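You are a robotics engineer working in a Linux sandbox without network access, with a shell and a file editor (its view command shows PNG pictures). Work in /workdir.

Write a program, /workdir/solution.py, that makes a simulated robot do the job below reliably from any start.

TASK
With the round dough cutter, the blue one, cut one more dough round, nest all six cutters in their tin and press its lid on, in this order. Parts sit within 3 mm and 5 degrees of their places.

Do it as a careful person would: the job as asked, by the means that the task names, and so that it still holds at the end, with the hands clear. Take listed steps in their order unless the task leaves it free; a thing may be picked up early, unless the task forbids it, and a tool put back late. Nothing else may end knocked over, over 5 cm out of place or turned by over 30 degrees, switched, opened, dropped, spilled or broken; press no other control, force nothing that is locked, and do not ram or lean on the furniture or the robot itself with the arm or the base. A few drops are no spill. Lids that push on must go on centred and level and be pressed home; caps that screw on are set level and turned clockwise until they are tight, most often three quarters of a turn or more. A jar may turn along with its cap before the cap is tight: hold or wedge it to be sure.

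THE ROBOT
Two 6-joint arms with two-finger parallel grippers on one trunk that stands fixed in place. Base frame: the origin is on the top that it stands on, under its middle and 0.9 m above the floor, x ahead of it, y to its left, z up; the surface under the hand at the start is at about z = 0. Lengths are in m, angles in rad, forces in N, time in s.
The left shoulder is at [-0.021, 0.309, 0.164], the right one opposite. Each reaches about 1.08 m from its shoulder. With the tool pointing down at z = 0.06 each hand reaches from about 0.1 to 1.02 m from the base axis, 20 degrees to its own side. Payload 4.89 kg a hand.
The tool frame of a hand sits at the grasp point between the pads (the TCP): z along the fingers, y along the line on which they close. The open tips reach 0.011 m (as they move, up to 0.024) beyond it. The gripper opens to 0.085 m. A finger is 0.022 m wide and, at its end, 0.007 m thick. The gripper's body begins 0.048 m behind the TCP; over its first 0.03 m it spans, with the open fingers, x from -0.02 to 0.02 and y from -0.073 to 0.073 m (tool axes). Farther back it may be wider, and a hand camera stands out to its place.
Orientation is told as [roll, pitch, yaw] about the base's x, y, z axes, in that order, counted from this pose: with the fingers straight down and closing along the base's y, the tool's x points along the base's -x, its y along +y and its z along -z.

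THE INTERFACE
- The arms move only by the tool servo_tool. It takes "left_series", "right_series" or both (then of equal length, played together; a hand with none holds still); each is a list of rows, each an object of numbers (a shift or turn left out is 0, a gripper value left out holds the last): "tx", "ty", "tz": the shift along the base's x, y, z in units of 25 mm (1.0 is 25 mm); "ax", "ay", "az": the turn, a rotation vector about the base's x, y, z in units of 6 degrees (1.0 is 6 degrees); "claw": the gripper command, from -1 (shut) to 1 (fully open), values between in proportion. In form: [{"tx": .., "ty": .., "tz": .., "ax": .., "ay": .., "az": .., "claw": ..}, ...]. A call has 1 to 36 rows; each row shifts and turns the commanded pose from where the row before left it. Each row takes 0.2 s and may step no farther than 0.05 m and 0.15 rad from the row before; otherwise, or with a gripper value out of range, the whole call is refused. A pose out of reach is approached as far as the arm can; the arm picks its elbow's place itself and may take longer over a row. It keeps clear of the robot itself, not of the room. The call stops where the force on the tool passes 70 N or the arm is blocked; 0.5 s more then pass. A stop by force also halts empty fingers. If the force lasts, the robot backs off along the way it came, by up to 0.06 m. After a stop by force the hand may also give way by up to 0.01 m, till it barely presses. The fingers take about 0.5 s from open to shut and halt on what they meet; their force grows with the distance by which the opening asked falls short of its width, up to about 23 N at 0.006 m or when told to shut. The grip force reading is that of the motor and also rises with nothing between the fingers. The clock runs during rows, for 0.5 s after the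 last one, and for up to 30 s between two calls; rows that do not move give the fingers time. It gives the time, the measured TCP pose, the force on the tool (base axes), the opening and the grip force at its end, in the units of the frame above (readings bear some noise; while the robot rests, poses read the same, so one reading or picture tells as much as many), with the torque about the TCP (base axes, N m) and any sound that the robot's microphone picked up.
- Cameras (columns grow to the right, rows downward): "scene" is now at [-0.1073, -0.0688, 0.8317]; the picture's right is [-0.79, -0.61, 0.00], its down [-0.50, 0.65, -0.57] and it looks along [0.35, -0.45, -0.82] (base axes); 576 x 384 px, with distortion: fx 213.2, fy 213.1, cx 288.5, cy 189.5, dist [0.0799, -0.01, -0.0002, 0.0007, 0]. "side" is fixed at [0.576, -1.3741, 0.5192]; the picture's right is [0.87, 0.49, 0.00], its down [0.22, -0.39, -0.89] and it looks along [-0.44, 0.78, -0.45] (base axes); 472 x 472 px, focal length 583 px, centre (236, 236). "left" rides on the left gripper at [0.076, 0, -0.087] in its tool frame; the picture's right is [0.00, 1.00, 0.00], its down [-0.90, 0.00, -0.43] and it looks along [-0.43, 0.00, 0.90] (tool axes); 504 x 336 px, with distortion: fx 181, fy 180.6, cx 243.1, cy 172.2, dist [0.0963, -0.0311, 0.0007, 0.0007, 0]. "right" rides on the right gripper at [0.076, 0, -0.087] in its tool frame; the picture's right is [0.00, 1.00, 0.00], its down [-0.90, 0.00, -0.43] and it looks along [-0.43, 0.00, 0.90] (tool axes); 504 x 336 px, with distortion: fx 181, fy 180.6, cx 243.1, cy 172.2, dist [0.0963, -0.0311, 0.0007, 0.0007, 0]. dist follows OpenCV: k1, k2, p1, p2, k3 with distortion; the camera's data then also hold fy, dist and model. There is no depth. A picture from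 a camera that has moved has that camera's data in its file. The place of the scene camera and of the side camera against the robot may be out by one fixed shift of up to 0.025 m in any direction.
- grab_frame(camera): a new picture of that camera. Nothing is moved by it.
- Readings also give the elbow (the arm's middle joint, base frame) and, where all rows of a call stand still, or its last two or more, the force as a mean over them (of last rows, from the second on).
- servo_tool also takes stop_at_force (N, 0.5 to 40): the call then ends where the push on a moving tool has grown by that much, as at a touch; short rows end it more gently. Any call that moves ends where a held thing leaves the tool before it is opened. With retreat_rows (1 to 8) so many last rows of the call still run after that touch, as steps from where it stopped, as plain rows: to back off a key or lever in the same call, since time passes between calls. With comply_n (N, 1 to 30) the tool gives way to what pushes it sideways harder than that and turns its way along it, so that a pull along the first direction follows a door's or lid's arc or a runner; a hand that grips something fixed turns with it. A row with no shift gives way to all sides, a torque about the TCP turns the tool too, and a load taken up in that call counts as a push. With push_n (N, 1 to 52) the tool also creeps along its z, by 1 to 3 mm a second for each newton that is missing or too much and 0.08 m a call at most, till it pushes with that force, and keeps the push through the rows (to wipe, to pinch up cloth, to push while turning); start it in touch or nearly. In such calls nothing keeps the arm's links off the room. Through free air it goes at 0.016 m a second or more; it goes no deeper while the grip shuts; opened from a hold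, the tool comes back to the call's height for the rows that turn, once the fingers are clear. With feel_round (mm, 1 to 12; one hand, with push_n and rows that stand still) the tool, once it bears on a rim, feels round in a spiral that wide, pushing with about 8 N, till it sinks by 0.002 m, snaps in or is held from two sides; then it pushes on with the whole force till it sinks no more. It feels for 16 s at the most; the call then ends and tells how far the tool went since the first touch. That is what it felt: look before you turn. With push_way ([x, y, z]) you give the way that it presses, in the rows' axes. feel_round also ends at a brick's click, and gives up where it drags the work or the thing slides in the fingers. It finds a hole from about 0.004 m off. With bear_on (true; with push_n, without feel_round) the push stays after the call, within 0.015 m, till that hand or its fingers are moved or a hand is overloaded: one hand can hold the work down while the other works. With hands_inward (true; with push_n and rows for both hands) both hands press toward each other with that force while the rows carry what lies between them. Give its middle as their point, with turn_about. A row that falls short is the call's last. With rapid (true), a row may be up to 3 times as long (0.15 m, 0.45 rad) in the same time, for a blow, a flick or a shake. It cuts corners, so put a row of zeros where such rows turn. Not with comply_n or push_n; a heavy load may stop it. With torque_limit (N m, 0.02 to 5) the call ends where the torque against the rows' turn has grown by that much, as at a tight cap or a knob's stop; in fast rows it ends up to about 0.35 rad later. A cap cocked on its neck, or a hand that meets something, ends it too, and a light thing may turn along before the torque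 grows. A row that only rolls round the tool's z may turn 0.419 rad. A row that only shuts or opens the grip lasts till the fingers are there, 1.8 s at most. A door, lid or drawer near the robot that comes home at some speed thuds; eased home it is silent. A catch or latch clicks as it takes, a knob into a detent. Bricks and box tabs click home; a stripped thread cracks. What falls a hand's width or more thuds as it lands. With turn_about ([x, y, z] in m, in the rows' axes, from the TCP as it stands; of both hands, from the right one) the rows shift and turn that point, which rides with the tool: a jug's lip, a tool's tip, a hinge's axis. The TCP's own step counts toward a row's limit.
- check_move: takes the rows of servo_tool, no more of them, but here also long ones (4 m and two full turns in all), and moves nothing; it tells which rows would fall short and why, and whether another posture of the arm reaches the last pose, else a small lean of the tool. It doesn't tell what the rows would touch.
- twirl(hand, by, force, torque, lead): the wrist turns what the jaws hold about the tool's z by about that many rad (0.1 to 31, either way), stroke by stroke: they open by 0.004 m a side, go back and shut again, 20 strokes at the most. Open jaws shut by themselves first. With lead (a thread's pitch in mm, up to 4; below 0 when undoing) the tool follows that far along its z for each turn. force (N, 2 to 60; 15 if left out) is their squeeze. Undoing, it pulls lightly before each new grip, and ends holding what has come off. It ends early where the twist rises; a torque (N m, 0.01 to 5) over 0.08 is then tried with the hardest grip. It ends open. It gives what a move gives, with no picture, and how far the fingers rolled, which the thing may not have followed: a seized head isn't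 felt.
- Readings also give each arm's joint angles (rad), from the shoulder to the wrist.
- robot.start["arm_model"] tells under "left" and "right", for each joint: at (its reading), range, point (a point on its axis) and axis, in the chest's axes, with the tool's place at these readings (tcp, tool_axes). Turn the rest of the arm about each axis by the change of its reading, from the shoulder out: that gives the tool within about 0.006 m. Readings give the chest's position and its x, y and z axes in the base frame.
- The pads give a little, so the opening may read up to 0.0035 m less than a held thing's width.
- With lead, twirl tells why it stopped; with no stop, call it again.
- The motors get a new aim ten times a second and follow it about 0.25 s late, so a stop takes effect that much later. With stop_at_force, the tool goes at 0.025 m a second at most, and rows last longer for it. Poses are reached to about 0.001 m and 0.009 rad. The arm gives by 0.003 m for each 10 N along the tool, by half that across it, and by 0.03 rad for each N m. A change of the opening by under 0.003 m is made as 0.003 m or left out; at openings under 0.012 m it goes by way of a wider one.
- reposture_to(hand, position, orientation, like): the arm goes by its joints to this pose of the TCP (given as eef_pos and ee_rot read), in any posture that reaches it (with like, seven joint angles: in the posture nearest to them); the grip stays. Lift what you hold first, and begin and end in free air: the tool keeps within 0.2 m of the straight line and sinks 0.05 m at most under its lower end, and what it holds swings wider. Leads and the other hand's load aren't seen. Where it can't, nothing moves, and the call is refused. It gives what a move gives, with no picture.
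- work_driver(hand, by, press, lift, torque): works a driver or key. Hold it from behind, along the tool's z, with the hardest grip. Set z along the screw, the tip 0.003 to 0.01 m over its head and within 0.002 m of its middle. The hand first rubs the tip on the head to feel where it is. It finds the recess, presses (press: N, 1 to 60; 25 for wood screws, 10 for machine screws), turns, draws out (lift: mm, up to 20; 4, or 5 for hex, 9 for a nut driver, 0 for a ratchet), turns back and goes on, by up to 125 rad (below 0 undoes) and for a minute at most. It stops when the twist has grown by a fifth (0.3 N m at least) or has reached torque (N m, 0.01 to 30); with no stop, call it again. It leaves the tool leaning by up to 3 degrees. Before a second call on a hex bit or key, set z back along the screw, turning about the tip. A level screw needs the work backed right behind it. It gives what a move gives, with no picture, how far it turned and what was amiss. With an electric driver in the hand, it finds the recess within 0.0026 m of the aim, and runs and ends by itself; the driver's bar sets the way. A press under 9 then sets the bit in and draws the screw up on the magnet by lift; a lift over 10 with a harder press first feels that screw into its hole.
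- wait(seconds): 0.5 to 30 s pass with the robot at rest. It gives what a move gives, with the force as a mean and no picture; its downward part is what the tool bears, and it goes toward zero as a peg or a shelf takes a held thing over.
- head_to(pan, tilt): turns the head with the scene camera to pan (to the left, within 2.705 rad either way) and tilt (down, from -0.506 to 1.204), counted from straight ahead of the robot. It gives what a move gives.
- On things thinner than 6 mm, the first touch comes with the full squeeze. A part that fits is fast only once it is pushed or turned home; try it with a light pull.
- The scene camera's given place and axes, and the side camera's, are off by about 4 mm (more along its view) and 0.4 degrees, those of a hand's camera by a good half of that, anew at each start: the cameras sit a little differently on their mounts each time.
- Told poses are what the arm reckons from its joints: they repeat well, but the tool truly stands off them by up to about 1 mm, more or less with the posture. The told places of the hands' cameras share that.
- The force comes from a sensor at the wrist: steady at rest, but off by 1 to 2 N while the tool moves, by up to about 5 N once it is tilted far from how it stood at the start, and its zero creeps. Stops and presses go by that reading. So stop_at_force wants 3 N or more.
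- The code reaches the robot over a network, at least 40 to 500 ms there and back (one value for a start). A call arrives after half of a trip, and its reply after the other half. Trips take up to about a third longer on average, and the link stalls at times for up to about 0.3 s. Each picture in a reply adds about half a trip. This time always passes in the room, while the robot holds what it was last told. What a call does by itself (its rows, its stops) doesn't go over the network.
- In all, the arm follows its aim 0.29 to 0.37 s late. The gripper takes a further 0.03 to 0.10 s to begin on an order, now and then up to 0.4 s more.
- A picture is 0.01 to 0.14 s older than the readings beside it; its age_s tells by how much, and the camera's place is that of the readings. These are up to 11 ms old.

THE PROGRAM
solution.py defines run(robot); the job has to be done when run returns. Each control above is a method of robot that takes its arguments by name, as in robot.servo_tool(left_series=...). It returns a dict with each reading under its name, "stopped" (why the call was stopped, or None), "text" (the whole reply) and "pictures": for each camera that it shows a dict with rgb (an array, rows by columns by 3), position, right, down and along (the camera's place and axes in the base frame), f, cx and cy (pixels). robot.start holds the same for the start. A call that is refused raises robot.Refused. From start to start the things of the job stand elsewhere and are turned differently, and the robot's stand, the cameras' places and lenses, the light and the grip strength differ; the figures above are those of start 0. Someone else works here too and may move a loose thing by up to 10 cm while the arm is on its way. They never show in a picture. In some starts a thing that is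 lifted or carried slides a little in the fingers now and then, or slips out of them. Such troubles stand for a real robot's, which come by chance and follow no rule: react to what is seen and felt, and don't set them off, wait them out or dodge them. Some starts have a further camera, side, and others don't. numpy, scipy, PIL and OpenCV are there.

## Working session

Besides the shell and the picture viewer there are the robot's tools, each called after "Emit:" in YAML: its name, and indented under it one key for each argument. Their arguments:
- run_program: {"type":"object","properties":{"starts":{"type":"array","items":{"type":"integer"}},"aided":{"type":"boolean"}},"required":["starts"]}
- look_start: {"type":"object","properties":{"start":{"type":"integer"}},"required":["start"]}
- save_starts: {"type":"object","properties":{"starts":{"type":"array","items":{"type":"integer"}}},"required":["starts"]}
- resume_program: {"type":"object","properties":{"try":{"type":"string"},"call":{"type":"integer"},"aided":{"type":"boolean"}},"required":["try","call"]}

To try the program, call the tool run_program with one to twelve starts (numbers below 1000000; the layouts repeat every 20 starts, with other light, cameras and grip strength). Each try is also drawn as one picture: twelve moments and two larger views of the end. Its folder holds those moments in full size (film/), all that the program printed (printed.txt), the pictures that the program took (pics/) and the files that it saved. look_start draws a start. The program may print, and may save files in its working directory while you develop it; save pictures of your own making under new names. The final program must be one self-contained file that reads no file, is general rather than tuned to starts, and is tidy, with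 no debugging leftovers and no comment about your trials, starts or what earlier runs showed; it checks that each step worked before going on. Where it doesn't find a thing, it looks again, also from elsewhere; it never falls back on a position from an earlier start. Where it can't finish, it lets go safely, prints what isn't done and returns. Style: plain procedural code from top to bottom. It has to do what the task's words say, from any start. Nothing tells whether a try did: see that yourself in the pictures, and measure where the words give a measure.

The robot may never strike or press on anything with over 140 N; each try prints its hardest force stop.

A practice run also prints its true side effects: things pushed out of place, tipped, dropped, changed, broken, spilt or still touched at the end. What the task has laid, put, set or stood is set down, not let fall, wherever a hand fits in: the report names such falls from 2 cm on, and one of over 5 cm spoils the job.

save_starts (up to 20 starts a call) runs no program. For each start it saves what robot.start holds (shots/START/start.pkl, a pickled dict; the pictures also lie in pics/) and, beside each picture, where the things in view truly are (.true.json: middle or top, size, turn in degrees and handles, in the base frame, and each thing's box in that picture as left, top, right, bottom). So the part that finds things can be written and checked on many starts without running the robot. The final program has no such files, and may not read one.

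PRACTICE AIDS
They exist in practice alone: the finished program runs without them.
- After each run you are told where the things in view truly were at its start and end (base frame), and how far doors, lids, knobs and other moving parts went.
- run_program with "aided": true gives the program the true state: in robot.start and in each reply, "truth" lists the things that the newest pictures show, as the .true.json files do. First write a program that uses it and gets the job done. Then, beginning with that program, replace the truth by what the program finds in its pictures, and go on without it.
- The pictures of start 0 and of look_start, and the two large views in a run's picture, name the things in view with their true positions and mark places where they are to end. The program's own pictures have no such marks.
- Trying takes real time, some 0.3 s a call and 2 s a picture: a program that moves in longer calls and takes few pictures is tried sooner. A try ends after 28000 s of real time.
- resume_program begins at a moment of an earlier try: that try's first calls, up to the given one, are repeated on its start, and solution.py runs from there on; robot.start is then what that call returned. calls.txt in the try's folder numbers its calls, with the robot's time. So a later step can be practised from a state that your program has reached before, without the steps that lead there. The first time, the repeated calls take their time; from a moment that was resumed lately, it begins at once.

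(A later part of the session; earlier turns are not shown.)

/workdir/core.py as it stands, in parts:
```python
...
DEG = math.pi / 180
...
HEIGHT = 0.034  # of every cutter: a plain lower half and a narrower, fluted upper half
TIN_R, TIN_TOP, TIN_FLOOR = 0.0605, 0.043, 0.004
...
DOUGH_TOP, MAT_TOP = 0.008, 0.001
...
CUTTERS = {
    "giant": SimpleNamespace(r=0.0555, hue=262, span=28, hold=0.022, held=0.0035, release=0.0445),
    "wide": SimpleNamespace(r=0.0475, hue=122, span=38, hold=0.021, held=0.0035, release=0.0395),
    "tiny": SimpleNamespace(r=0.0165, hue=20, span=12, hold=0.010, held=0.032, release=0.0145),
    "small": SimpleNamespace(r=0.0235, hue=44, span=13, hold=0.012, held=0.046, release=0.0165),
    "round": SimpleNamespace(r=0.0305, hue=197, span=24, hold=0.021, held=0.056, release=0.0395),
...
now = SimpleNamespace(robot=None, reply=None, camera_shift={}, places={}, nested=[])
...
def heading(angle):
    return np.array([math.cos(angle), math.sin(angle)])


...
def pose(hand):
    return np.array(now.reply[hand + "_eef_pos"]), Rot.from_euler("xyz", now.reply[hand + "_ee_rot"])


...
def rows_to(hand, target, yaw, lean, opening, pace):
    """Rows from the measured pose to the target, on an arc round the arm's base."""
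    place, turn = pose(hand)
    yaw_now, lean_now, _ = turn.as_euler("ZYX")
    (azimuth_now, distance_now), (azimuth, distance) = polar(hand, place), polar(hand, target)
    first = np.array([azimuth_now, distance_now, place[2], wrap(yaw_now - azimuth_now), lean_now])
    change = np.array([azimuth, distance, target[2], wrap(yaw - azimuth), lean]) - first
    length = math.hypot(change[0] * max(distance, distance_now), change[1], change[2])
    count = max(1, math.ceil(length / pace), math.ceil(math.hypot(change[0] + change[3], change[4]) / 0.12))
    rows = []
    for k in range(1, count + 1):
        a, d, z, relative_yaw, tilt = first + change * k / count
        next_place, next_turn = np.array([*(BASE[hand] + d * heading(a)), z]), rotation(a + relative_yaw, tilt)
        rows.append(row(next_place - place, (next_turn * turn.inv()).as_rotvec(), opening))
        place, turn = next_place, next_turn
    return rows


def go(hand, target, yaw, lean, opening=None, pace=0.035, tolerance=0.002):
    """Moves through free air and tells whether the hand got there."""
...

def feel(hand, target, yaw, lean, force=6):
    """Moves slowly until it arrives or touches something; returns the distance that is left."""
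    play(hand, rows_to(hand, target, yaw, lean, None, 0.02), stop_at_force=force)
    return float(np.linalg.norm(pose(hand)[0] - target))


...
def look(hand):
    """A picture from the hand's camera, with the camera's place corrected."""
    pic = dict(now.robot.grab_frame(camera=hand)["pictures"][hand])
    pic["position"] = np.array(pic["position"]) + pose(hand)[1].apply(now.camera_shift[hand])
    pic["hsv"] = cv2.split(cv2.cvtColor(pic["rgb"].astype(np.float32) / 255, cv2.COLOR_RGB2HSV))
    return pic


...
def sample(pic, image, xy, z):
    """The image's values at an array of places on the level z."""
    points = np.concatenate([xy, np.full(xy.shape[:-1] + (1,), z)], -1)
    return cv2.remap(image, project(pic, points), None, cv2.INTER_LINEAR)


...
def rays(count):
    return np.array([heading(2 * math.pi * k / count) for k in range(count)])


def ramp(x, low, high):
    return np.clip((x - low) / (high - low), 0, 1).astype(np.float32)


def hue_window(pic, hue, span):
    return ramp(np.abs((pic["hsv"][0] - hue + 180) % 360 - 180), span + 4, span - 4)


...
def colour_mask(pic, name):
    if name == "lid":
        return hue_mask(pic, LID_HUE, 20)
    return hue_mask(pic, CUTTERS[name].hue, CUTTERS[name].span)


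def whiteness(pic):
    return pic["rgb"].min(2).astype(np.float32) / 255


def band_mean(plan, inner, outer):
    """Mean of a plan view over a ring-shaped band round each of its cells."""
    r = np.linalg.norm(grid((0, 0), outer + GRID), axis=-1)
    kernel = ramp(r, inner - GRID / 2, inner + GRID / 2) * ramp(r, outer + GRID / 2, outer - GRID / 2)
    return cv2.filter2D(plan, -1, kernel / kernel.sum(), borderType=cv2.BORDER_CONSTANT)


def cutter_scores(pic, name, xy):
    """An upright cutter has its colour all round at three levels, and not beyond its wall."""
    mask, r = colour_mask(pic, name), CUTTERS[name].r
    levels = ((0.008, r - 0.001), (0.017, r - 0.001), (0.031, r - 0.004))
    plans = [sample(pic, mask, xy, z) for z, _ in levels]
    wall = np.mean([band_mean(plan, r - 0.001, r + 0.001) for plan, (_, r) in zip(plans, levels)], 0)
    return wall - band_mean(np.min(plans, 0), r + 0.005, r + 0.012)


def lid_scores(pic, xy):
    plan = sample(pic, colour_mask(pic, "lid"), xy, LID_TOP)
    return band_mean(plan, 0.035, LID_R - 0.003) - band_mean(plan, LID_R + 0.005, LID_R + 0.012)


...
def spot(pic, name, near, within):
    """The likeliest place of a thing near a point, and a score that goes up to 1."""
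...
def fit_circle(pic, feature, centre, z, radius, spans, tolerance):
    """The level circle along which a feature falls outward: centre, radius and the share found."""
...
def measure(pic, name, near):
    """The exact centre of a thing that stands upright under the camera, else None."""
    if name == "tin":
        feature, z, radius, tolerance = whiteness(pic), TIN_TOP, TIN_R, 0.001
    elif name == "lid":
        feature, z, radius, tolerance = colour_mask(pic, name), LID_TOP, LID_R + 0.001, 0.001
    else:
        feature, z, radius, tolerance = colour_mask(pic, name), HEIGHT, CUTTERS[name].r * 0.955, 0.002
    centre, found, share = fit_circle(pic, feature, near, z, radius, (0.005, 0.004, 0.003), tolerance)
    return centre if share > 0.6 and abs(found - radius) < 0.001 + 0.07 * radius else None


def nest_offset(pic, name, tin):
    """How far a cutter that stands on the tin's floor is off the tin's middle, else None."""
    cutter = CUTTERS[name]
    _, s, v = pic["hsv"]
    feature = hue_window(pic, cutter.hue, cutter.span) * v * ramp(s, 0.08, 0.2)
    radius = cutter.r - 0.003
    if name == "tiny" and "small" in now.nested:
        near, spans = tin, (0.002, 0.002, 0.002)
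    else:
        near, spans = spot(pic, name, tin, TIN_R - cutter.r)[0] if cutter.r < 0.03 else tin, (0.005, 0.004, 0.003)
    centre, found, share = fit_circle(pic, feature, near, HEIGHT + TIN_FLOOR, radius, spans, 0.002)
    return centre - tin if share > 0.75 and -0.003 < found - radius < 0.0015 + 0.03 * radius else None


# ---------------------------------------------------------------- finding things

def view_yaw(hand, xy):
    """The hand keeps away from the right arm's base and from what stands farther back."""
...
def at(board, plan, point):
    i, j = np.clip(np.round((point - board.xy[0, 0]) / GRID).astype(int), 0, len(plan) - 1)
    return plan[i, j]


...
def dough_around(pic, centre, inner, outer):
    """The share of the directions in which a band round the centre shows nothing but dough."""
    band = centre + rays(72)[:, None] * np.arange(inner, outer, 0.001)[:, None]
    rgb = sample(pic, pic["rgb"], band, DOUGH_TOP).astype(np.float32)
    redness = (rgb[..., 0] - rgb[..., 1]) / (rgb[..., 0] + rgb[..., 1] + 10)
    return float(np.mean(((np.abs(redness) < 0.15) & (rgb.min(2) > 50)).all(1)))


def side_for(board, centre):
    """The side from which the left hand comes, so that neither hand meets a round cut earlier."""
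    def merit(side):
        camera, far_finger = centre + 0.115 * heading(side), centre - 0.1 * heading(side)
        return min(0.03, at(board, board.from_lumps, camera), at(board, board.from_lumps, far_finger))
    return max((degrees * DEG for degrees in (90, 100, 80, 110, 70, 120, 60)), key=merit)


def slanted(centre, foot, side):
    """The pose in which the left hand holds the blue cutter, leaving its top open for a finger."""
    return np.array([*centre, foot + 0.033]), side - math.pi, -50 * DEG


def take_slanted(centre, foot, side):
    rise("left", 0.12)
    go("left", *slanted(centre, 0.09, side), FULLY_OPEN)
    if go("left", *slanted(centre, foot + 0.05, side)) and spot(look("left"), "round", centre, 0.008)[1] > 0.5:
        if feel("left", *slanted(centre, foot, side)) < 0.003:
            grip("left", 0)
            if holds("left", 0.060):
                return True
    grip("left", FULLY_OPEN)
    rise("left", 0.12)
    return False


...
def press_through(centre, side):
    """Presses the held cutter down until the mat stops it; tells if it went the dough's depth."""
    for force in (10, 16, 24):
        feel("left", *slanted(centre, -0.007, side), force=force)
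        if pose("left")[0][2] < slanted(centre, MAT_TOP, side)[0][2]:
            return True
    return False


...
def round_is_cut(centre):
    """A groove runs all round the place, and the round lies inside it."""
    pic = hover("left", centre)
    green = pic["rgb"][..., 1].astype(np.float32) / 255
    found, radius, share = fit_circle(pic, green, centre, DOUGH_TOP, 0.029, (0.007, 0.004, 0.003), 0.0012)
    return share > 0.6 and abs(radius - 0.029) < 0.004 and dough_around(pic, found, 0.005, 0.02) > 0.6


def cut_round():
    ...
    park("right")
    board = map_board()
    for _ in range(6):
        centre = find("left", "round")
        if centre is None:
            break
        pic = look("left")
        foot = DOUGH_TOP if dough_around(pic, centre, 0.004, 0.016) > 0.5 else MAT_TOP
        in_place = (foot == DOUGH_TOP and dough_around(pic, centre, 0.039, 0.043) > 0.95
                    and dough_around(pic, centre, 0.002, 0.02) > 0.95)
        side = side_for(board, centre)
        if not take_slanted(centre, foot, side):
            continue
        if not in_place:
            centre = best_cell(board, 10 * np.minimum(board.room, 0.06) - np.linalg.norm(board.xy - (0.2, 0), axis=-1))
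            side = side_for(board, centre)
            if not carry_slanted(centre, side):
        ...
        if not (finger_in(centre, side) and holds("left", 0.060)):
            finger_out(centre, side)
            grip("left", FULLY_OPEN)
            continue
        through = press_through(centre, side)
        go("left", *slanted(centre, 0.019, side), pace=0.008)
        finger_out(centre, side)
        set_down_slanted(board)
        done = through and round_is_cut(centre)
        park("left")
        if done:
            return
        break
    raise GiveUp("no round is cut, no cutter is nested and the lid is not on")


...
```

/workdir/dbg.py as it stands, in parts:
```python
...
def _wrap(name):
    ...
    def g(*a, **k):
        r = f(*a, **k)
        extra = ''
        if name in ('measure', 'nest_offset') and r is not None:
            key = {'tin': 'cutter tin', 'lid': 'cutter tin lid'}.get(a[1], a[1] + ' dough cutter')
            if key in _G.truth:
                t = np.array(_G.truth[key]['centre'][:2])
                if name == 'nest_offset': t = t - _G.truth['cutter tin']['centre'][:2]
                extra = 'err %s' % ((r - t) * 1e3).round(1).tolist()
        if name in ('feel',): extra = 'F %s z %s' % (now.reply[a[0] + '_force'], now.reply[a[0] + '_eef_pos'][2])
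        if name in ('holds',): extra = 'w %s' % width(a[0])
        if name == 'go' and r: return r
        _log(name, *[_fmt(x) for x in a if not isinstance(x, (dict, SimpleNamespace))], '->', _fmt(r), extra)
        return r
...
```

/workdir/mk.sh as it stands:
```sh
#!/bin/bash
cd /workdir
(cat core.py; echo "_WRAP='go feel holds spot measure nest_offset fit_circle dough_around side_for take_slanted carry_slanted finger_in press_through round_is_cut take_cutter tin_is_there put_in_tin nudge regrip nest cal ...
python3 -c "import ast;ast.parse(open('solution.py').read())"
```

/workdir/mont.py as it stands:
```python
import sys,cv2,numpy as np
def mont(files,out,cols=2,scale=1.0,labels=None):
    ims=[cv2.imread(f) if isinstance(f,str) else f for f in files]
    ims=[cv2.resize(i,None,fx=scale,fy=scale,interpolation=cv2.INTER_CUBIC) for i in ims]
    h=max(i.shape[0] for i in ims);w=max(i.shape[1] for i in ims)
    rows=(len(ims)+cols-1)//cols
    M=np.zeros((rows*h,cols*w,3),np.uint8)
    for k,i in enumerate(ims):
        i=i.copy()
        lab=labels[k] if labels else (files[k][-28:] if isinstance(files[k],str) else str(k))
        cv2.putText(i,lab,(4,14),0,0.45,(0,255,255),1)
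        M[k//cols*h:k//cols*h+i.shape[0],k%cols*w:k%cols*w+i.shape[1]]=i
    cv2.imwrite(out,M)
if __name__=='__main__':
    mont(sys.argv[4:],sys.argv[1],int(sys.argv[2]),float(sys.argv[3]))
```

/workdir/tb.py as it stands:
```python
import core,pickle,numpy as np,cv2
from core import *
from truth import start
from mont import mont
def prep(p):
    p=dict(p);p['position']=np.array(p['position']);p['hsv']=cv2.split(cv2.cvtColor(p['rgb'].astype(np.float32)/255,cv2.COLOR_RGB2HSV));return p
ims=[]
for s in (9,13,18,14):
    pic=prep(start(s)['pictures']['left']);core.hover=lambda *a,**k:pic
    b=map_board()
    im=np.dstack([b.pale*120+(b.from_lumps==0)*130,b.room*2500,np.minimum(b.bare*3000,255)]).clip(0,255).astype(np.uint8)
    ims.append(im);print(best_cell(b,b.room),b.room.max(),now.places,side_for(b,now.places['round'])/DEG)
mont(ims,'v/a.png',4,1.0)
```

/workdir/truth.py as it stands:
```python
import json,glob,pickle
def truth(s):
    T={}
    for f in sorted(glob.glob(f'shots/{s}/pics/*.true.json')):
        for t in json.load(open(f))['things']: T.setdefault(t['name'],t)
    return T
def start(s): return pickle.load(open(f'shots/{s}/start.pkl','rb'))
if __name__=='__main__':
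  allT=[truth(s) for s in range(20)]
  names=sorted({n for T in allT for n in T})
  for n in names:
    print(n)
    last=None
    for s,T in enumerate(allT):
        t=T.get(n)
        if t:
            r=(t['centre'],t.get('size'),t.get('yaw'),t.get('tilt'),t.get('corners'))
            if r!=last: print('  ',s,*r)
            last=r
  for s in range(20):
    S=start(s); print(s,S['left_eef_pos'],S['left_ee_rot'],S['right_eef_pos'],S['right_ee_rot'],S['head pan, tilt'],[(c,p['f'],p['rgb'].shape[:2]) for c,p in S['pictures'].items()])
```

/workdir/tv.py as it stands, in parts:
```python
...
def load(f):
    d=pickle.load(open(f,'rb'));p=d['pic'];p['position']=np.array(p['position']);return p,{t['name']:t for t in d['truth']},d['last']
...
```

```bash
cd /workdir; cat > pp.py <<'E'
import pickle,sys,numpy as np
from mont import mont
def pics(run): return pickle.load(open(f'runs/{run}/pics.pkl','rb'))
def show(run,ns,cols=3,scale=1.0,crop=None):
    P=pics(run);ims=[]
    for n in ns:
        im=P[n-1]['pic']['rgb'][:,:,::-1]
        if crop: im=im[crop[0]:crop[1],crop[2]:crop[3]]
        ims.append(im.copy())
    mont(ims,'v/a.png',cols,scale,[f'p{n}' for n in ns])
if __name__=='__main__':
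    crop=(20,270,110,390) if sys.argv[3].endswith('c') else None
    show(sys.argv[1],[int(a) for a in sys.argv[4:]],int(sys.argv[2]),float(sys.argv[3].rstrip('c')),crop)
E
cut -c1-170 runs/015_start0/log.txt | head -48; echo ...; grep -n "nest_offset\|nudge\|regrip\|STOP\|heard" runs/015_start0/log.txt | cut -c1-150; echo; cut -c1-170 runs/015_start2/log.txt | head -20
```

```text
[7 c3 p1] spot round [0.36, -0.27] 0.3000 -> ([0.302, -0.228],0.7834) 
[9 c5 p2] spot round [0.302, -0.228] 0.1300 -> ([0.304, -0.23],0.9406) 
[9 c5 p2] fit_circle [[0.0, 0.0, 0.0, 0.0, 0.0, 0.0, 0.0, 0.0, 0.0, 0.0, 0.0, 0.0, 0.0, 0.0, 0.0, 0.0, 0.0, 0.0, 0.0, 0.0, 0.0, 0.0, 0.0, 0.0, 0.0, 0.0, 0.0, 0.0, 0.0, 0.
[9 c5 p2] measure round [0.304, -0.23] -> [0.3033, -0.2294] err [1.3, 2.6]
[9 c6 p3] dough_around [0.3033, -0.2294] 0.0040 0.0160 -> 1.0000 
[9 c6 p3] dough_around [0.3033, -0.2294] 0.0390 0.0430 -> 0.9028 
[9 c6 p3] side_for [0.3033, -0.2294] -> 1.9199 
[15 c10 p4] spot round [0.3033, -0.2294] 0.0080 -> ([0.3073, -0.2354],0.5314) 
[18 c11 p4] feel left [0.3033, -0.2294, 0.041] -1.2217 -0.8727 -> 0.0006 F [-0.6, 1.0, 1.7] z 0.0405
[20 c12 p4] holds left 0.0600 -> True w 0.0605
[20 c12 p4] take_slanted [0.3033, -0.2294] 0.0080 1.9199 -> True 
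[20 c12 p4] side_for [0.378, -0.178] -> 1.5708 
[21 c13 p4] holds left 0.0600 -> True w 0.0605
[22 c14 p4] holds left 0.0600 -> True w 0.0605
[22 c14 p4] carry_slanted [0.378, -0.178] 1.5708 -> True 
[23 c15 p4] feel left [0.378, -0.178, 0.043] -1.5708 -0.8727 -> 0.0013 F [-0.6, 1.1, 1.6] z 0.0418
[36 c18 p4] feel right [0.378, -0.232, 0.066] 0.0000 0 -> 0.0008 F [0.2, -0.3, 0.5] z 0.066
[38 c19 p4] feel right [0.378, -0.232, 0.0215] 0.0000 0 -> 0.0003 F [-0.4, -0.7, 0.5] z 0.0213
[38 c19 p4] finger_in [0.378, -0.178] 1.5708 -> True 
[38 c19 p4] holds left 0.0600 -> True w 0.0605
[38 c20 p4] STOP stopped in row 1 (left hand): the force on the tool changed by as much as was asked; the commanded pose now li
[40 c20 p4] feel left [0.378, -0.178, 0.026] -1.5708 -0.8727 -> 0.0103 F [-1.1, 0.5, 3.1] z 0.0363
[40 c21 p4] STOP stopped in row 1 (left hand): the force on the tool changed by as much as was asked; the commanded pose now li
[41 c21 p4] feel left [0.378, -0.178, 0.026] -1.5708 -0.8727 -> 0.0079 F [-1.4, -0.4, 3.7] z 0.0339
[41 c21 p4] press_through [0.378, -0.178] 1.5708 -> True 
[55 c26 p4] side_for [0.328, -0.502] -> 1.3963 
[56 c27 p4] holds left 0.0600 -> True w 0.0605
[60 c28 p4] holds left 0.0600 -> True w 0.0605
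[60 c28 p4] carry_slanted [0.328, -0.502] 1.3963 -> True 
[62 c29 p4] feel left [0.328, -0.502, 0.033] -1.7453 -0.8727 -> 0.0006 F [-0.9, 1.2, 1.5] z 0.0336
[69 c33 p5] fit_circle [[0.8784000277519226, 0.8705999851226807, 0.8666999936103821, 0.8744999766349792, 0.8705999851226807, 0.8705999851226807, 0.8784000277519226, 0.870
[69 c33 p5] dough_around [0.3772, -0.1768] 0.0050 0.0200 -> 1.0000 
[69 c33 p5] round_is_cut [0.378, -0.178] -> True 
[76 c37 p6] spot tin [0.17, -0.78] 0.3500 -> ([0.18, -0.688],0.9968) 
[76 c37 p6] spot lid [0.17, -0.78] 0.3500 -> ([0.06, -0.97],0.7202) 
[76 c37 p6] spot giant [0.17, -0.78] 0.3500 -> ([0.03, -0.762],0.9966) 
[76 c37 p6] spot wide [0.17, -0.78] 0.3500 -> ([0.162, -0.816],0.9908) 
[76 c37 p6] spot tiny [0.17, -0.78] 0.3500 -> ([0.306, -0.716],0.9968) 
[76 c37 p6] spot small [0.17, -0.78] 0.3500 -> ([0.32, -0.644],0.8529) 
[76 c37 p6] spot large [0.17, -0.78] 0.3500 -> ([0.212, -0.922],0.9903) 
[80 c39 p7] spot lid [0.06, -0.97] 0.1300 -> ([0.058, -0.974],1.0000) 
[80 c39 p7] fit_circle [[0.0, 0.0, 0.0, 0.0, 0.0, 0.0, 0.0, 0.0, 0.0, 0.0, 0.0, 0.0, 0.0, 0.0, 0.0, 0.0, 0.0, 0.0, 0.0, 0.0, 0.0, 0.0, 0.0, 0.0, 0.0, 0.0, 0.0, 0.0, 0.0, 
[80 c39 p7] measure lid [0.058, -0.974] -> [0.0579, -0.9734] err [-1.1, -0.4]
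[87 c42 p8] spot lid [0.0579, -0.9734] 0.0200 -> ([0.0579, -0.9754],1.0000) 
[87 c42 p8] fit_circle [[0.0, 0.0, 0.0, 0.0, 0.0, 0.0, 0.0, 0.0, 0.0, 0.0, 0.0, 0.0, 0.0, 0.0, 0.0, 0.0, 0.0, 0.0, 0.0, 0.0, 0.0, 0.0, 0.0, 0.0, 0.0, 0.0, 0.0, 0.0, 0.0, 
[87 c42 p8] measure lid [0.0579, -0.9754] -> [0.0587, -0.9741] err [-0.3, -1.1]
[87 c42 p8] calibrate_camera -> None 
[93 c45 p9] spot tin [0.18, -0.688] 0.1300 -> ([0.18, -0.686],0.9965) 
...
21:[38 c20 p4] STOP stopped in row 1 (left hand): the force on the tool changed by as much as was asked; the commanded pose now li
23:[40 c21 p4] STOP stopped in row 1 (left hand): the force on the tool changed by as much as was asked; the commanded pose now li
73:[112 c64 p15] nest_offset giant [0.1799, -0.6873] -> [-0.0014, -0.0005] err [0.6, -0.5]
96:[130 c82 p20] nest_offset wide [0.1797, -0.6876] -> [-0.0006, -0.001] err [0.4, 0.0]
119:[150 c99 p25] nest_offset tiny [0.1806, -0.6875] -> [-0.0011, -0.0006] err [-0.1, -0.6]
141:[169 c116 p30] nest_offset small [0.1803, -0.6876] -> [-0.0018, 0.0005] err [0.2, 0.5]
146:[180 c124 p30] regrip small [-0.0018, 0.0005] -> None 
152:[181 c127 p32] nest_offset small [0.1802, -0.6873] -> [0.0, -0.0006] err [0.0, -0.6]
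173:[201 c144 p37] nest_offset round [0.1798, -0.6877] -> [-0.0002, 0.0005] err [0.8, -0.5]
192:[221 c162 p42] nest_offset large [0.1803, -0.6875] -> None 

[6 c3 p1] spot round [0.36, -0.27] 0.3000 -> ([0.214, -0.416],0.7438) 
[9 c5 p2] spot round [0.214, -0.416] 0.1300 -> ([0.218, -0.414],0.3352) 
[9 c5 p2] fit_circle [[0.0, 0.0, 0.0, 0.0, 0.0, 0.0, 0.0, 0.0, 0.0, 0.0, 0.0, 0.0, 0.0, 0.0, 0.0, 0.0, 0.0, 0.0, 0.0, 0.0, 0.0, 0.0, 0.0, 0.0, 0.0, 0.0, 0.0, 0.0, 0.0, 0.
[9 c5 p2] measure round [0.218, -0.414] -> [0.2169, -0.4138] err [-1.1, -0.8]
[9 c6 p3] dough_around [0.2169, -0.4138] 0.0040 0.0160 -> 0.0000 
[9 c6 p3] side_for [0.2169, -0.4138] -> 1.5708 
[17 c11 p3] go left [0.2169, -0.4138, 0.123] -1.5708 -0.8727 0.0850 -> False 
[19 c13 p4] spot round [0.2169, -0.4138] 0.0080 -> ([0.2169, -0.4178],0.7456) 
[20 c14 p4] feel left [0.2169, -0.4138, 0.034] -1.5708 -0.8727 -> 0.0421 F [0.6, -0.6, 1.7] z 0.0761
[23 c16 p4] take_slanted [0.2169, -0.4138] 0.0010 1.5708 -> False 
[27 c18 p5] spot round [0.2169, -0.4138] 0.1300 -> ([0.2169, -0.4138],0.3554) 
[27 c18 p5] fit_circle [[0.0, 0.0, 0.0, 0.0, 0.0, 0.0, 0.0, 0.0, 0.0, 0.0, 0.0, 0.0, 0.0, 0.0, 0.0, 0.0, 0.0, 0.0, 0.0, 0.0, 0.0, 0.0, 0.0, 0.0, 0.0, 0.0, 0.0, 0.0, 0.0, 
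[27 c18 p5] measure round [0.2169, -0.4138] -> [0.2173, -0.4135] err [-0.7, -0.5]
[27 c19 p6] dough_around [0.2173, -0.4135] 0.0040 0.0160 -> 0.0000 
[27 c19 p6] side_for [0.2173, -0.4135] -> 1.5708 
[34 c23 p7] spot round [0.2173, -0.4135] 0.0080 -> ([0.2173, -0.4175],0.7477) 
[35 c24 p7] feel left [0.2173, -0.4135, 0.034] -1.5708 -0.8727 -> 0.0371 F [0.6, -0.2, 1.8] z 0.0711
[38 c26 p7] take_slanted [0.2173, -0.4135] 0.0010 1.5708 -> False 
[42 c28 p8] spot round [0.2173, -0.4135] 0.1300 -> ([0.2173, -0.4135],0.3480) 
[42 c28 p8] fit_circle [[0.0, 0.0, 0.0, 0.0, 0.0, 0.0, 0.0, 0.0, 0.0, 0.0, 0.0, 0.0, 0.0, 0.0, 0.0, 0.0, 0.0, 0.0, 0.0, 0.0, 0.0, 0.0, 0.0, 0.0, 0.0, 0.0, 0.0, 0.0, 0.0, 
```

```bash
cd /workdir; sed -i 's/if not isinstance(x, (dict, SimpleNamespace))\], /if not isinstance(x, (dict, SimpleNamespace)) and np.ndim(x) < 2], /' dbg.py; python3 pp.py 015_start0 3 1.6c 3 4 5 37 42; python3 - <<'E'
from pp import *
P=pics('015_start0')
print([(t['name'],t['centre'],t.get('top_z')) for t in P[4]['truth'] if 'dough' in t['name']])
import pickle
print([(t['name'],t['centre'],t.get('top_z')) for t in pickle.load(open('runs/011_start0/r4.pkl','rb'))['truth'] if 'dough' in t['name']])
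from tb import prep
import core
from core import *
now.nested=['small']
p=prep(P[41]['pic']);tin=measure(p,'tin',np.array([0.18,-0.6875]))
_,s,v=p['hsv'];f=hue_window(p,336,15)*v*ramp(s,.08,.2)
print(fit_circle(p,f,tin,0.038,0.0365,(0.005,0.004,0.003),0.002),tin)
E
cp v/a.png v/b.png; python3 pp.py 015_start0 3 1.6c 3 4 5 37 42
```

```text
[('round dough cutter', [0.327, -0.504, 0.018], None), ('dough sheet', [0.389, -0.265, 0.005], 0.009), ('giant dough cutter', [0.03, -0.761, 0.017], None), ('wide dough cutter', [0.162, -0.815, 0.017], None), ('large dough cutter', [0.213, -0.921, 0.017], None), ('small dough cutter', [0.324, -0.638, 0.017], None), ('tiny dough cutter', [0.306, -0.715, 0.017], None), ('dough round', [0.274, -0.304, 0.006], 0.014), ('dough round', [0.284, -0.364, 0.005], 0.009), ('dough scrap', [0.252, -0.345, 0.004], 0.007)]
[('round dough cutter', [0.386, -0.106, 0.047], None), ('dough sheet', [0.389, -0.266, 0.005], 0.009), ('giant dough cutter', [0.03, -0.761, 0.017], None), ('wide dough cutter', [0.162, -0.815, 0.017], None), ('large dough cutter', [0.213, -0.921, 0.017], None), ('small dough cutter', [0.324, -0.638, 0.017], None), ('tiny dough cutter', [0.306, -0.715, 0.017], None), ('dough round', [0.284, -0.364, 0.005], 0.009), ('dough round', [0.274, -0.304, 0.006], 0.015), ('dough scrap', [0.252, -0.345, 0.004], 0.007)]
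[ 0.43  -0.344] 0.10065784 {'round': array([ 0.306, -0.288])} 110.0
[ 0.414 -0.212] 0.10376898 {'round': array([ 0.3  , -0.138])} 110.0
[ 0.412 -0.258] 0.11244555 {'round': array([ 0.3  , -0.138])} 90.0
[ 0.43 -0.34] 0.09996 {'round': array([ 0.306, -0.286])} 110.0
(array([ 0.17964457, -0.68686981]), np.float64(0.036873668671366516), 0.4777777777777778) [ 0.17990162 -0.68730679]
```

View /workdir/v/a.png

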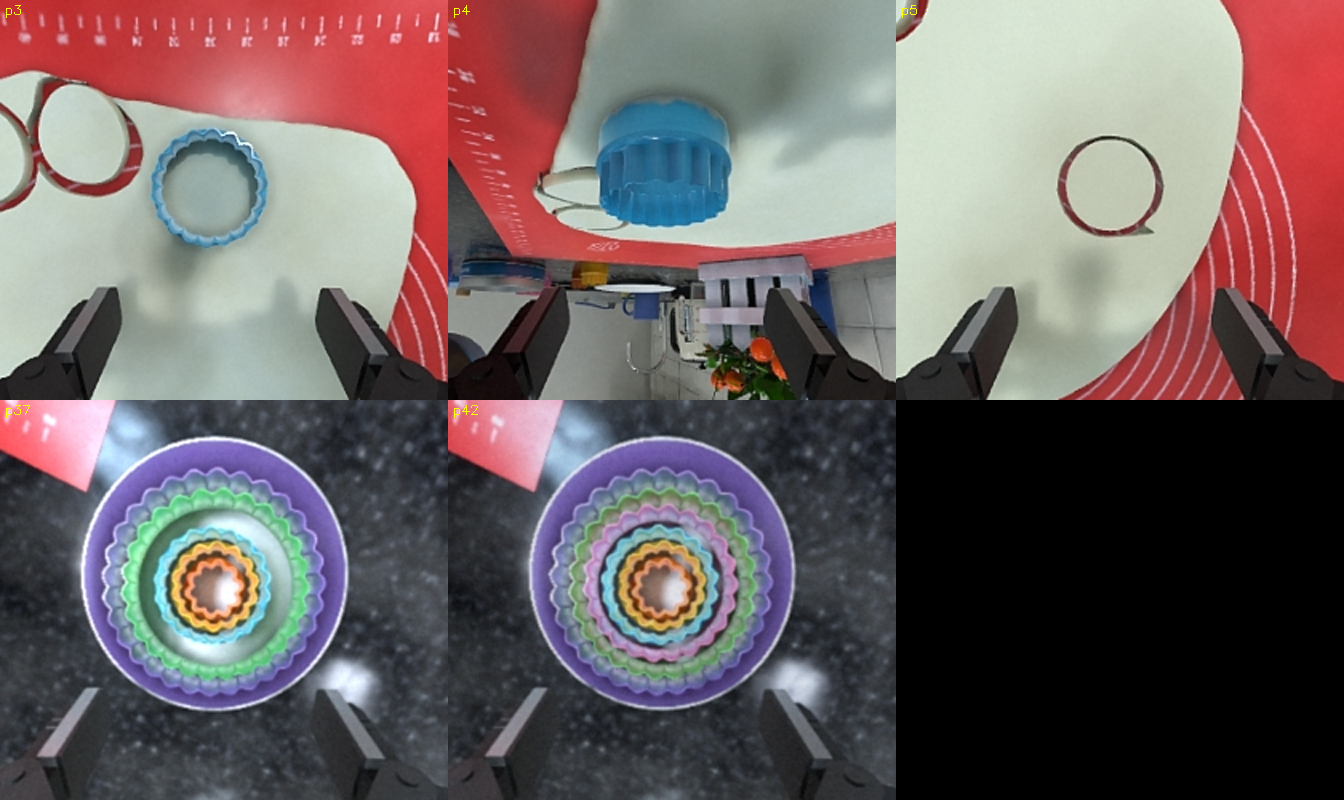

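```bash
cd /workdir; cat > tb.py <<'E'
import core,pickle,numpy as np,cv2
from core import *
def prep(p):
    p=dict(p);p['position']=np.array(p['position']);p['hsv']=cv2.split(cv2.cvtColor(p['rgb'].astype(np.float32)/255,cv2.COLOR_RGB2HSV));return p
def KEY(n): return {'tin':'cutter tin','lid':'cutter tin lid'}.get(n,n+' dough cutter')
E
cat > tv4.py <<'E'
from tb import *
import glob
from pp import pics
D=[]
for f in glob.glob('runs/01[34]*/*_p.pkl'):
    if 'lid' in f or (('start4' in f or 'start18' in f) and ('round' in f or 'large' in f)): continue
    d=pickle.load(open(f,'rb'));D.append((f,d['pic'],d['truth']))
P=pics('015_start0')
for k in (15,20,25,30,32,37,42): D.append((k,P[k-1]['pic'],P[k-1]['truth']))
def feats(p,n):
    h,s,v=p['hsv'];c=CUTTERS[n]
    return dict(chroma=s*v*np.cos((h-c.hue)*DEG).astype(np.float32),v=v,mix=(s*v*np.cos((h-c.hue)*DEG)+v).astype(np.float32),white=whiteness(p))
R={}
for f,p,T in D:
    p=prep(p);T={t['name']:t for t in T};tc=np.array(T['cutter tin']['centre'][:2]);tin=measure(p,'tin',spot(p,'tin',tc,0.02)[0])
    for n,c in CUTTERS.items():
        t=T.get(KEY(n))
        if not t or np.linalg.norm(t['centre'][:2]-tc)>0.02: continue
        for k,F in feats(p,n).items():
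            ce,r,sh=fit_circle(p,F,tin,0.038,c.r-0.003,(0.003,0.003,0.003) if n=='tiny' else (0.005,0.004,0.003),0.002)
            R.setdefault((n,k),[]).append([1e3*np.linalg.norm(ce-tin-(t['centre'][:2]-tc)),1e3*(r-c.r),sh])
for k,v in sorted(R.items()):
    v=np.array(v);print(k,len(v),'err mean %.2f max %.1f  dr %.1f..%.1f share min %.2f'%(v[:,0].mean(),v[:,0].max(),v[:,1].min(),v[:,1].max(),v[:,2].min()))
E
python3 tv4.py
cat > probe.py <<'E'
def run(robot):
    now.robot, now.reply = robot, robot.start
    for c in ((0.217,-0.414),(0.20,-0.35),(0.17,-0.28)):
        for side in (90,70,60,50,40,30):
            r=robot.check_move(left_series=rows_to('left',*slanted(np.array(c),0.001,side*DEG),None,0.1))
            print(c,side,r['text'][:150].replace('\n',' ') if side in(90,30) and c[0]>0.21 else [k for k in r if 'short' in k])
    print(list(r))
E
./mk.sh probe.py
```

```text
Traceback (most recent call last):
  File "/workdir/tv4.py", line 21, in <module>
    R.setdefault((n,k),[]).append([1e3*np.linalg.norm(ce-tin-(t['centre'][:2]-tc)),1e3*(r-c.r),sh])
                                                      ~~^~~~
TypeError: unsupported operand type(s) for -: 'float' and 'NoneType'
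```

Emit:
resume_program:
  try: "runs/015_start2"
  call: 7

```text
start 2: the program ran to its end; ended at 12 s after 18 calls; force stops 0; side effects: none; picture: runs/016_start2/film.png
truly, at the start (base frame, m): round dough cutter middle [0.218, -0.413, 0.018], turned -105.0 degrees; dough sheet middle [0.389, -0.166, 0.004]; cutter tin middle [0.183, -0.588, 0.022], turned -92.0 degrees; giant dough cutter middle [0.012, -0.66, 0.017], turned 120.0 degrees; wide dough cutter middle [0.162, -0.715, 0.017], turned -90.0 degrees; large dough cutter middle [0.269, -0.775, 0.017], turned -21.0 degrees; small dough cutter middle [0.307, -0.64, 0.017], turned -106.0 degrees; tiny dough cutter middle [0.352, -0.55, 0.017], turned 74.0 degrees; cutter tin lid middle [0.056, -0.883, 0.019], turned -126.0 degrees; silicone baking mat middle [0.45, -0.15, 0.0], its own corners [[0.199, 0.2, 0.0], [0.199, -0.5, 0.0], [0.702, -0.5, 0.0], [0.702, 0.2, 0.0]], 99% lying open; kitchen scale tare button middle [0.234, -1.025, 0.019], slid to -0.0 (shut 0.0, open 0.002); kitchen scale middle [0.32, -0.97, 0.009], turned -90.0 degrees; dough round middle [0.274, -0.204, 0.006]; dough round middle [0.284, -0.264, 0.005]; dough scrap middle [0.252, -0.245, 0.004]; mug middle [0.51, -0.885, 0.048], turned -150.0 degrees
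truly, at the end (base frame, m): round dough cutter middle [0.218, -0.413, 0.018], turned -105.0 degrees; dough sheet middle [0.389, -0.166, 0.004]; cutter tin middle [0.183, -0.588, 0.022], turned -92.0 degrees; giant dough cutter middle [0.012, -0.66, 0.017], turned 120.0 degrees; wide dough cutter middle [0.162, -0.715, 0.017], turned -90.0 degrees; large dough cutter middle [0.269, -0.775, 0.017], turned -21.0 degrees; small dough cutter middle [0.307, -0.64, 0.017], turned -106.0 degrees; tiny dough cutter middle [0.352, -0.55, 0.017], turned 74.0 degrees; cutter tin lid middle [0.056, -0.883, 0.019], turned -126.0 degrees; dough round middle [0.284, -0.264, 0.005]; dough scrap middle [0.252, -0.245, 0.004]; dough round middle [0.274, -0.204, 0.006]; artificial mandarin plant middle [0.569, -0.417, 0.119], turned -40.0 degrees; silicone baking mat middle [0.45, -0.15, 0.0], its own corners [[0.199, 0.2, 0.0], [0.199, -0.5, 0.0], [0.702, -0.5, 0.0], [0.702, 0.2, 0.0]], 99% lying open; serving plate middle [0.45, -0.73, 0.01], turned -90.0 degrees
truly, parts that move: kitchen scale tare button slides from 0 (shut) to 2 (open) mm: -0 at the start, -0 to -0 on the way, -0 at the end
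(0.217, -0.414) 90 left hand would fall short: row 14, 15, 16, 17 (row 14: the arm would meet the robot's body; short by 0.005 m and 0.105 rad; no clear posture reaches 
(0.217, -0.414) 70 []
(0.217, -0.414) 60 []
(0.217, -0.414) 50 []
(0.217, -0.414) 40 []
(0.217, -0.414) 30 every row is in reach
(0.2, -0.35) 90 ['left hand would fall short']
(0.2, -0.35) 70 []
(0.2, -0.35) 60 []
(0.2, -0.35) 50 []
(0.2, -0.35) 40 []
(0.2, -0.35) 30 []
(0.17, -0.28) 90 []
(0.17, -0.28) 70 []
(0.17, -0.28) 60 []
(0.17, -0.28) 50 []
(0.17, -0.28) 40 []
(0.17, -0.28) 30 []
['stopped', 'text', 'every row is in reach', 'pictures']
```

```bash
cd /workdir; sed -i "s/^    for n,c in CUTTERS.items():/    if tin is None: print(f,spot(p,'tin',tc,0.02),tc,fit_circle(p,whiteness(p),spot(p,'tin',tc,0.02)[0],TIN_TOP,TIN_R,(0.005,0.004,0.003),0.001));continue\n    for n,c in CUTTERS.items():/" tv4.py; python3 tv4.py
```

```text
runs/014_start25/large_p.pkl (array([ 0.186, -0.68 ]), 0.8075612783432007) [ 0.188 -0.676] (array([ 0.18557941, -0.67989298]), np.float64(0.05709773481115147), 0.43333333333333335)
('giant', 'chroma') 38 err mean 0.70 max 1.5  dr -4.1..-1.7 share min 0.42
('giant', 'mix') 38 err mean 0.55 max 1.1  dr -4.1..-2.0 share min 1.00
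('giant', 'v') 38 err mean 0.55 max 1.1  dr -4.2..-2.1 share min 1.00
('giant', 'white') 38 err mean 0.56 max 1.1  dr -4.2..-2.2 share min 1.00
('large', 'chroma') 6 err mean 0.60 max 1.3  dr -3.8..-2.7 share min 0.98
('large', 'mix') 6 err mean 0.54 max 1.1  dr -3.9..-2.7 share min 0.99
('large', 'v') 6 err mean 0.50 max 1.1  dr -3.9..-2.7 share min 0.92
('large', 'white') 6 err mean 1.26 max 3.1  dr -5.1..-2.1 share min 0.77
('round', 'chroma') 4 err mean 0.51 max 0.7  dr -2.9..-2.8 share min 1.00
('round', 'mix') 4 err mean 0.54 max 0.7  dr -3.1..-2.9 share min 0.98
('round', 'v') 4 err mean 1.55 max 4.5  dr -6.9..-2.9 share min 0.74
('round', 'white') 4 err mean 0.90 max 1.3  dr -4.6..-3.3 share min 0.84
('small', 'chroma') 15 err mean 0.45 max 0.7  dr -2.9..-2.1 share min 0.99
('small', 'mix') 15 err mean 0.45 max 0.7  dr -3.3..-2.2 share min 1.00
('small', 'v') 15 err mean 0.85 max 4.1  dr -6.7..-0.2 share min 0.58
('small', 'white') 15 err mean 2.73 max 7.2  dr -7.5..0.3 share min 0.64
('tiny', 'chroma') 21 err mean 0.51 max 1.0  dr -2.5..-1.4 share min 0.92
('tiny', 'mix') 21 err mean 0.58 max 1.5  dr -2.8..-1.6 share min 0.91
('tiny', 'v') 21 err mean 0.62 max 1.5  dr -3.1..-2.0 share min 0.57
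('tiny', 'white') 21 err mean 0.85 max 2.4  dr -7.0..-3.0 share min 0.63
('wide', 'chroma') 30 err mean 0.51 max 1.0  dr -3.9..-2.3 share min 0.99
('wide', 'mix') 30 err mean 0.50 max 1.0  dr -4.0..-2.3 share min 1.00
('wide', 'v') 30 err mean 0.85 max 4.7  dr -4.0..-0.6 share min 0.80
('wide', 'white') 30 err mean 1.81 max 6.6  dr -8.2..-1.9 share min 0.70
```

```bash
cd /workdir; python3 - <<'E'
s=open('core.py').read()
def rep(a,b,n=1):
    global s
    assert s.count(a)>=1,a
    s=s.replace(a,b)
rep("""math.ceil(math.hypot(change[0] + change[3], change[4]) / 0.12))""","""math.ceil(math.hypot(change[0] + change[3], change[4]) / pace / 3.5))""")
rep("""def feel(hand,""",'''def reaches(hand, target, yaw, lean):
    answer = now.robot.check_move(**{hand + "_series": rows_to(hand, target, yaw, lean, None, 0.1)})
    return "fall short" not in answer["text"]


def feel(hand,''')
rep("""    centre, found, share = fit_circle(pic, feature, near, z, radius, (0.005, 0.004, 0.003), tolerance)
""","""    fits = [fit_circle(pic, feature, start, z, radius, (0.004, 0.003, 0.003), tolerance)
            for start in (near, *(near + 0.004 * rays(6)))]
    centre, found, share = max(fits, key=lambda fit: fit[2])
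""")
a=s.index("def nest_offset");b=s.index("# ---------------------------------------------------------------- finding")
s=s[:a]+'''def nest_offset(pic, name, tin):
    """How far a cutter that stands on the tin's floor is off the tin's middle, else None."""
    cutter, top = CUTTERS[name], HEIGHT + TIN_FLOOR
    h, s, v = pic["hsv"]
    feature = (v * (0.6 + s * np.cos((h - cutter.hue) * DEG))).astype(np.float32)
    radius, near, spans = cutter.r - 0.003, tin, (0.005, 0.004, 0.003)
    if name == "tiny" and "small" in now.nested:
        spans = (0.003, 0.003, 0.003)
    elif cutter.r < 0.035:
        near = spot(pic, name, tin, 0.045 - cutter.r)[0]
    centre, found, share = fit_circle(pic, feature, near, top, radius, spans, 0.002)
    coloured = sample(pic, hue_window(pic, cutter.hue, cutter.span + 12) * ramp(s, 0.1, 0.2),
                      centre + (found - 0.0015) * rays(72)[None], top).mean()
    return centre - tin if share > 0.8 and coloured > 0.6 and abs(found - radius) < 0.0015 + 0.03 * radius else None


'''+s[b:]
a=s.index("def side_for");b=s.index("def slanted")
s=s[:a]+'''def side_for(board, centre, sides=(90, 100, 80, 110, 70, 120, 60, 50, 40)):
    """The side from which the left hand reaches the place, and neither hand meets an older round."""
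    def merit(side):
        camera, far_finger = centre + 0.115 * heading(side), centre - 0.1 * heading(side)
        return min(0.03, at(board, board.from_lumps, camera), at(board, board.from_lumps, far_finger))
    choices = sorted((degrees * DEG for degrees in sides), key=merit, reverse=True)
    return next((side for side in choices if reaches("left", *slanted(centre, 0, side))), choices[0])


'''+s[b:]
rep("dough_around(pic, centre, 0.039, 0.043) > 0.95","dough_around(pic, centre, 0.0372, 0.039) > 0.95")
rep("for force in (10, 16, 24):","for force in (18, 26):")
rep("""        if pose("left")[0][2] < slanted(centre, MAT_TOP, side)[0][2]:""","""        if pose("left")[0][2] < slanted(centre, MAT_TOP, side)[0][2] + 0.0005:""")
rep("""    return share > 0.6 and abs(radius - 0.029) < 0.004 and dough_around(pic, found, 0.005, 0.02) > 0.6""",
"""    mat_shows = dough_around(pic, found, radius - 0.001, radius + 0.004)
    return share > 0.6 and abs(radius - 0.029) < 0.004 and dough_around(pic, found, 0.005, 0.02) > 0.6""")
rep("done = through and round_is_cut(centre)","done = round_is_cut(centre)")
rep("""    if go("left", *slanted(centre, foot + 0.05, side)) and spot(look("left"), "round", centre, 0.008)[1] > 0.5:""",
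"""    if go("left", *slanted(centre, foot + 0.05, side)) and spot(look("left"), "round", centre, 0.008)[1] > 0.3:""")
open('core.py','w').write(s)
E
python3 tv4.py | head -1; python3 pp.py 015_start2 3 1.6c 1 2 4; ./mk.sh
```

```text
('giant', 'chroma') 39 err mean 0.71 max 1.5  dr -4.1..-1.7 share min 0.42
```

View /workdir/v/a.png

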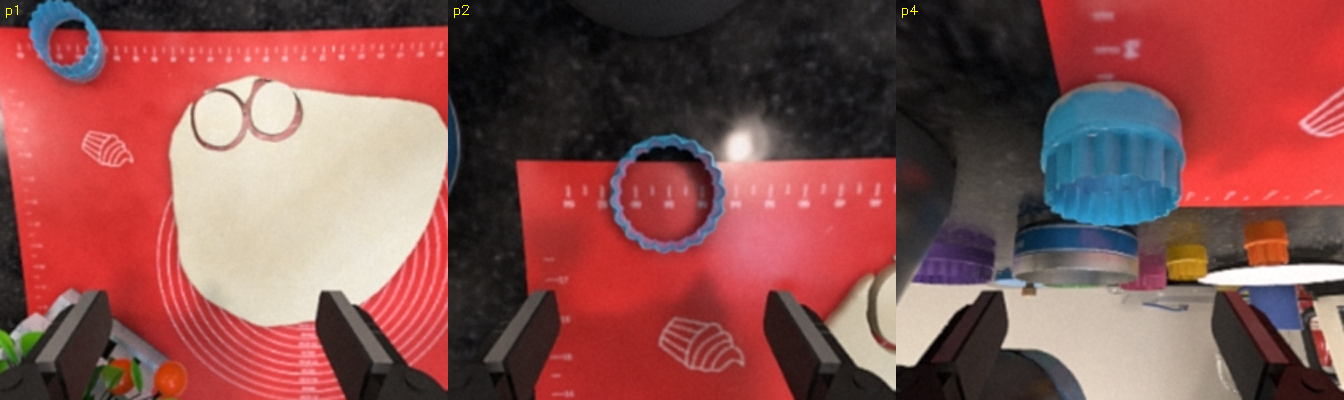

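```bash
cd /workdir; python3 - <<'E'
s=open('core.py').read()
a=s.index("def cutter_scores");b=s.index("def lid_scores")
s=s[:a]+'''def cutter_scores(pic, name, xy):
    """An upright cutter has its colour all round at three levels, and none beyond its wall.

    From straight above the wall may mirror the ground, so the top edge alone counts too."""
    mask, r = colour_mask(pic, name), CUTTERS[name].r
    levels = ((0.008, r - 0.001), (0.017, r - 0.001), (0.031, r - 0.004))
    plans = [sample(pic, mask, xy, z) for z, _ in levels]
    wall = np.mean([band_mean(plan, r - 0.001, r + 0.001) for plan, (_, r) in zip(plans, levels)], 0)
    edge = band_mean(sample(pic, cv2.dilate(mask, np.ones((3, 3))), xy, HEIGHT), r - 0.0045, r - 0.0025)
    return np.maximum(wall, 0.45 * edge + 0.5 * wall) - band_mean(np.min(plans, 0), r + 0.005, r + 0.012)


'''+s[b:]
open('core.py','w').write(s)
E
./mk.sh; python3 - <<'E'
from tb import *
from pp import pics
P=pics('015_start2');print(spot(prep(P[1]['pic']),'round',np.array([0.214,-0.416]),0.13))
E
```

```text
(array([ 0.218, -0.414]), 0.4125106930732727)
```

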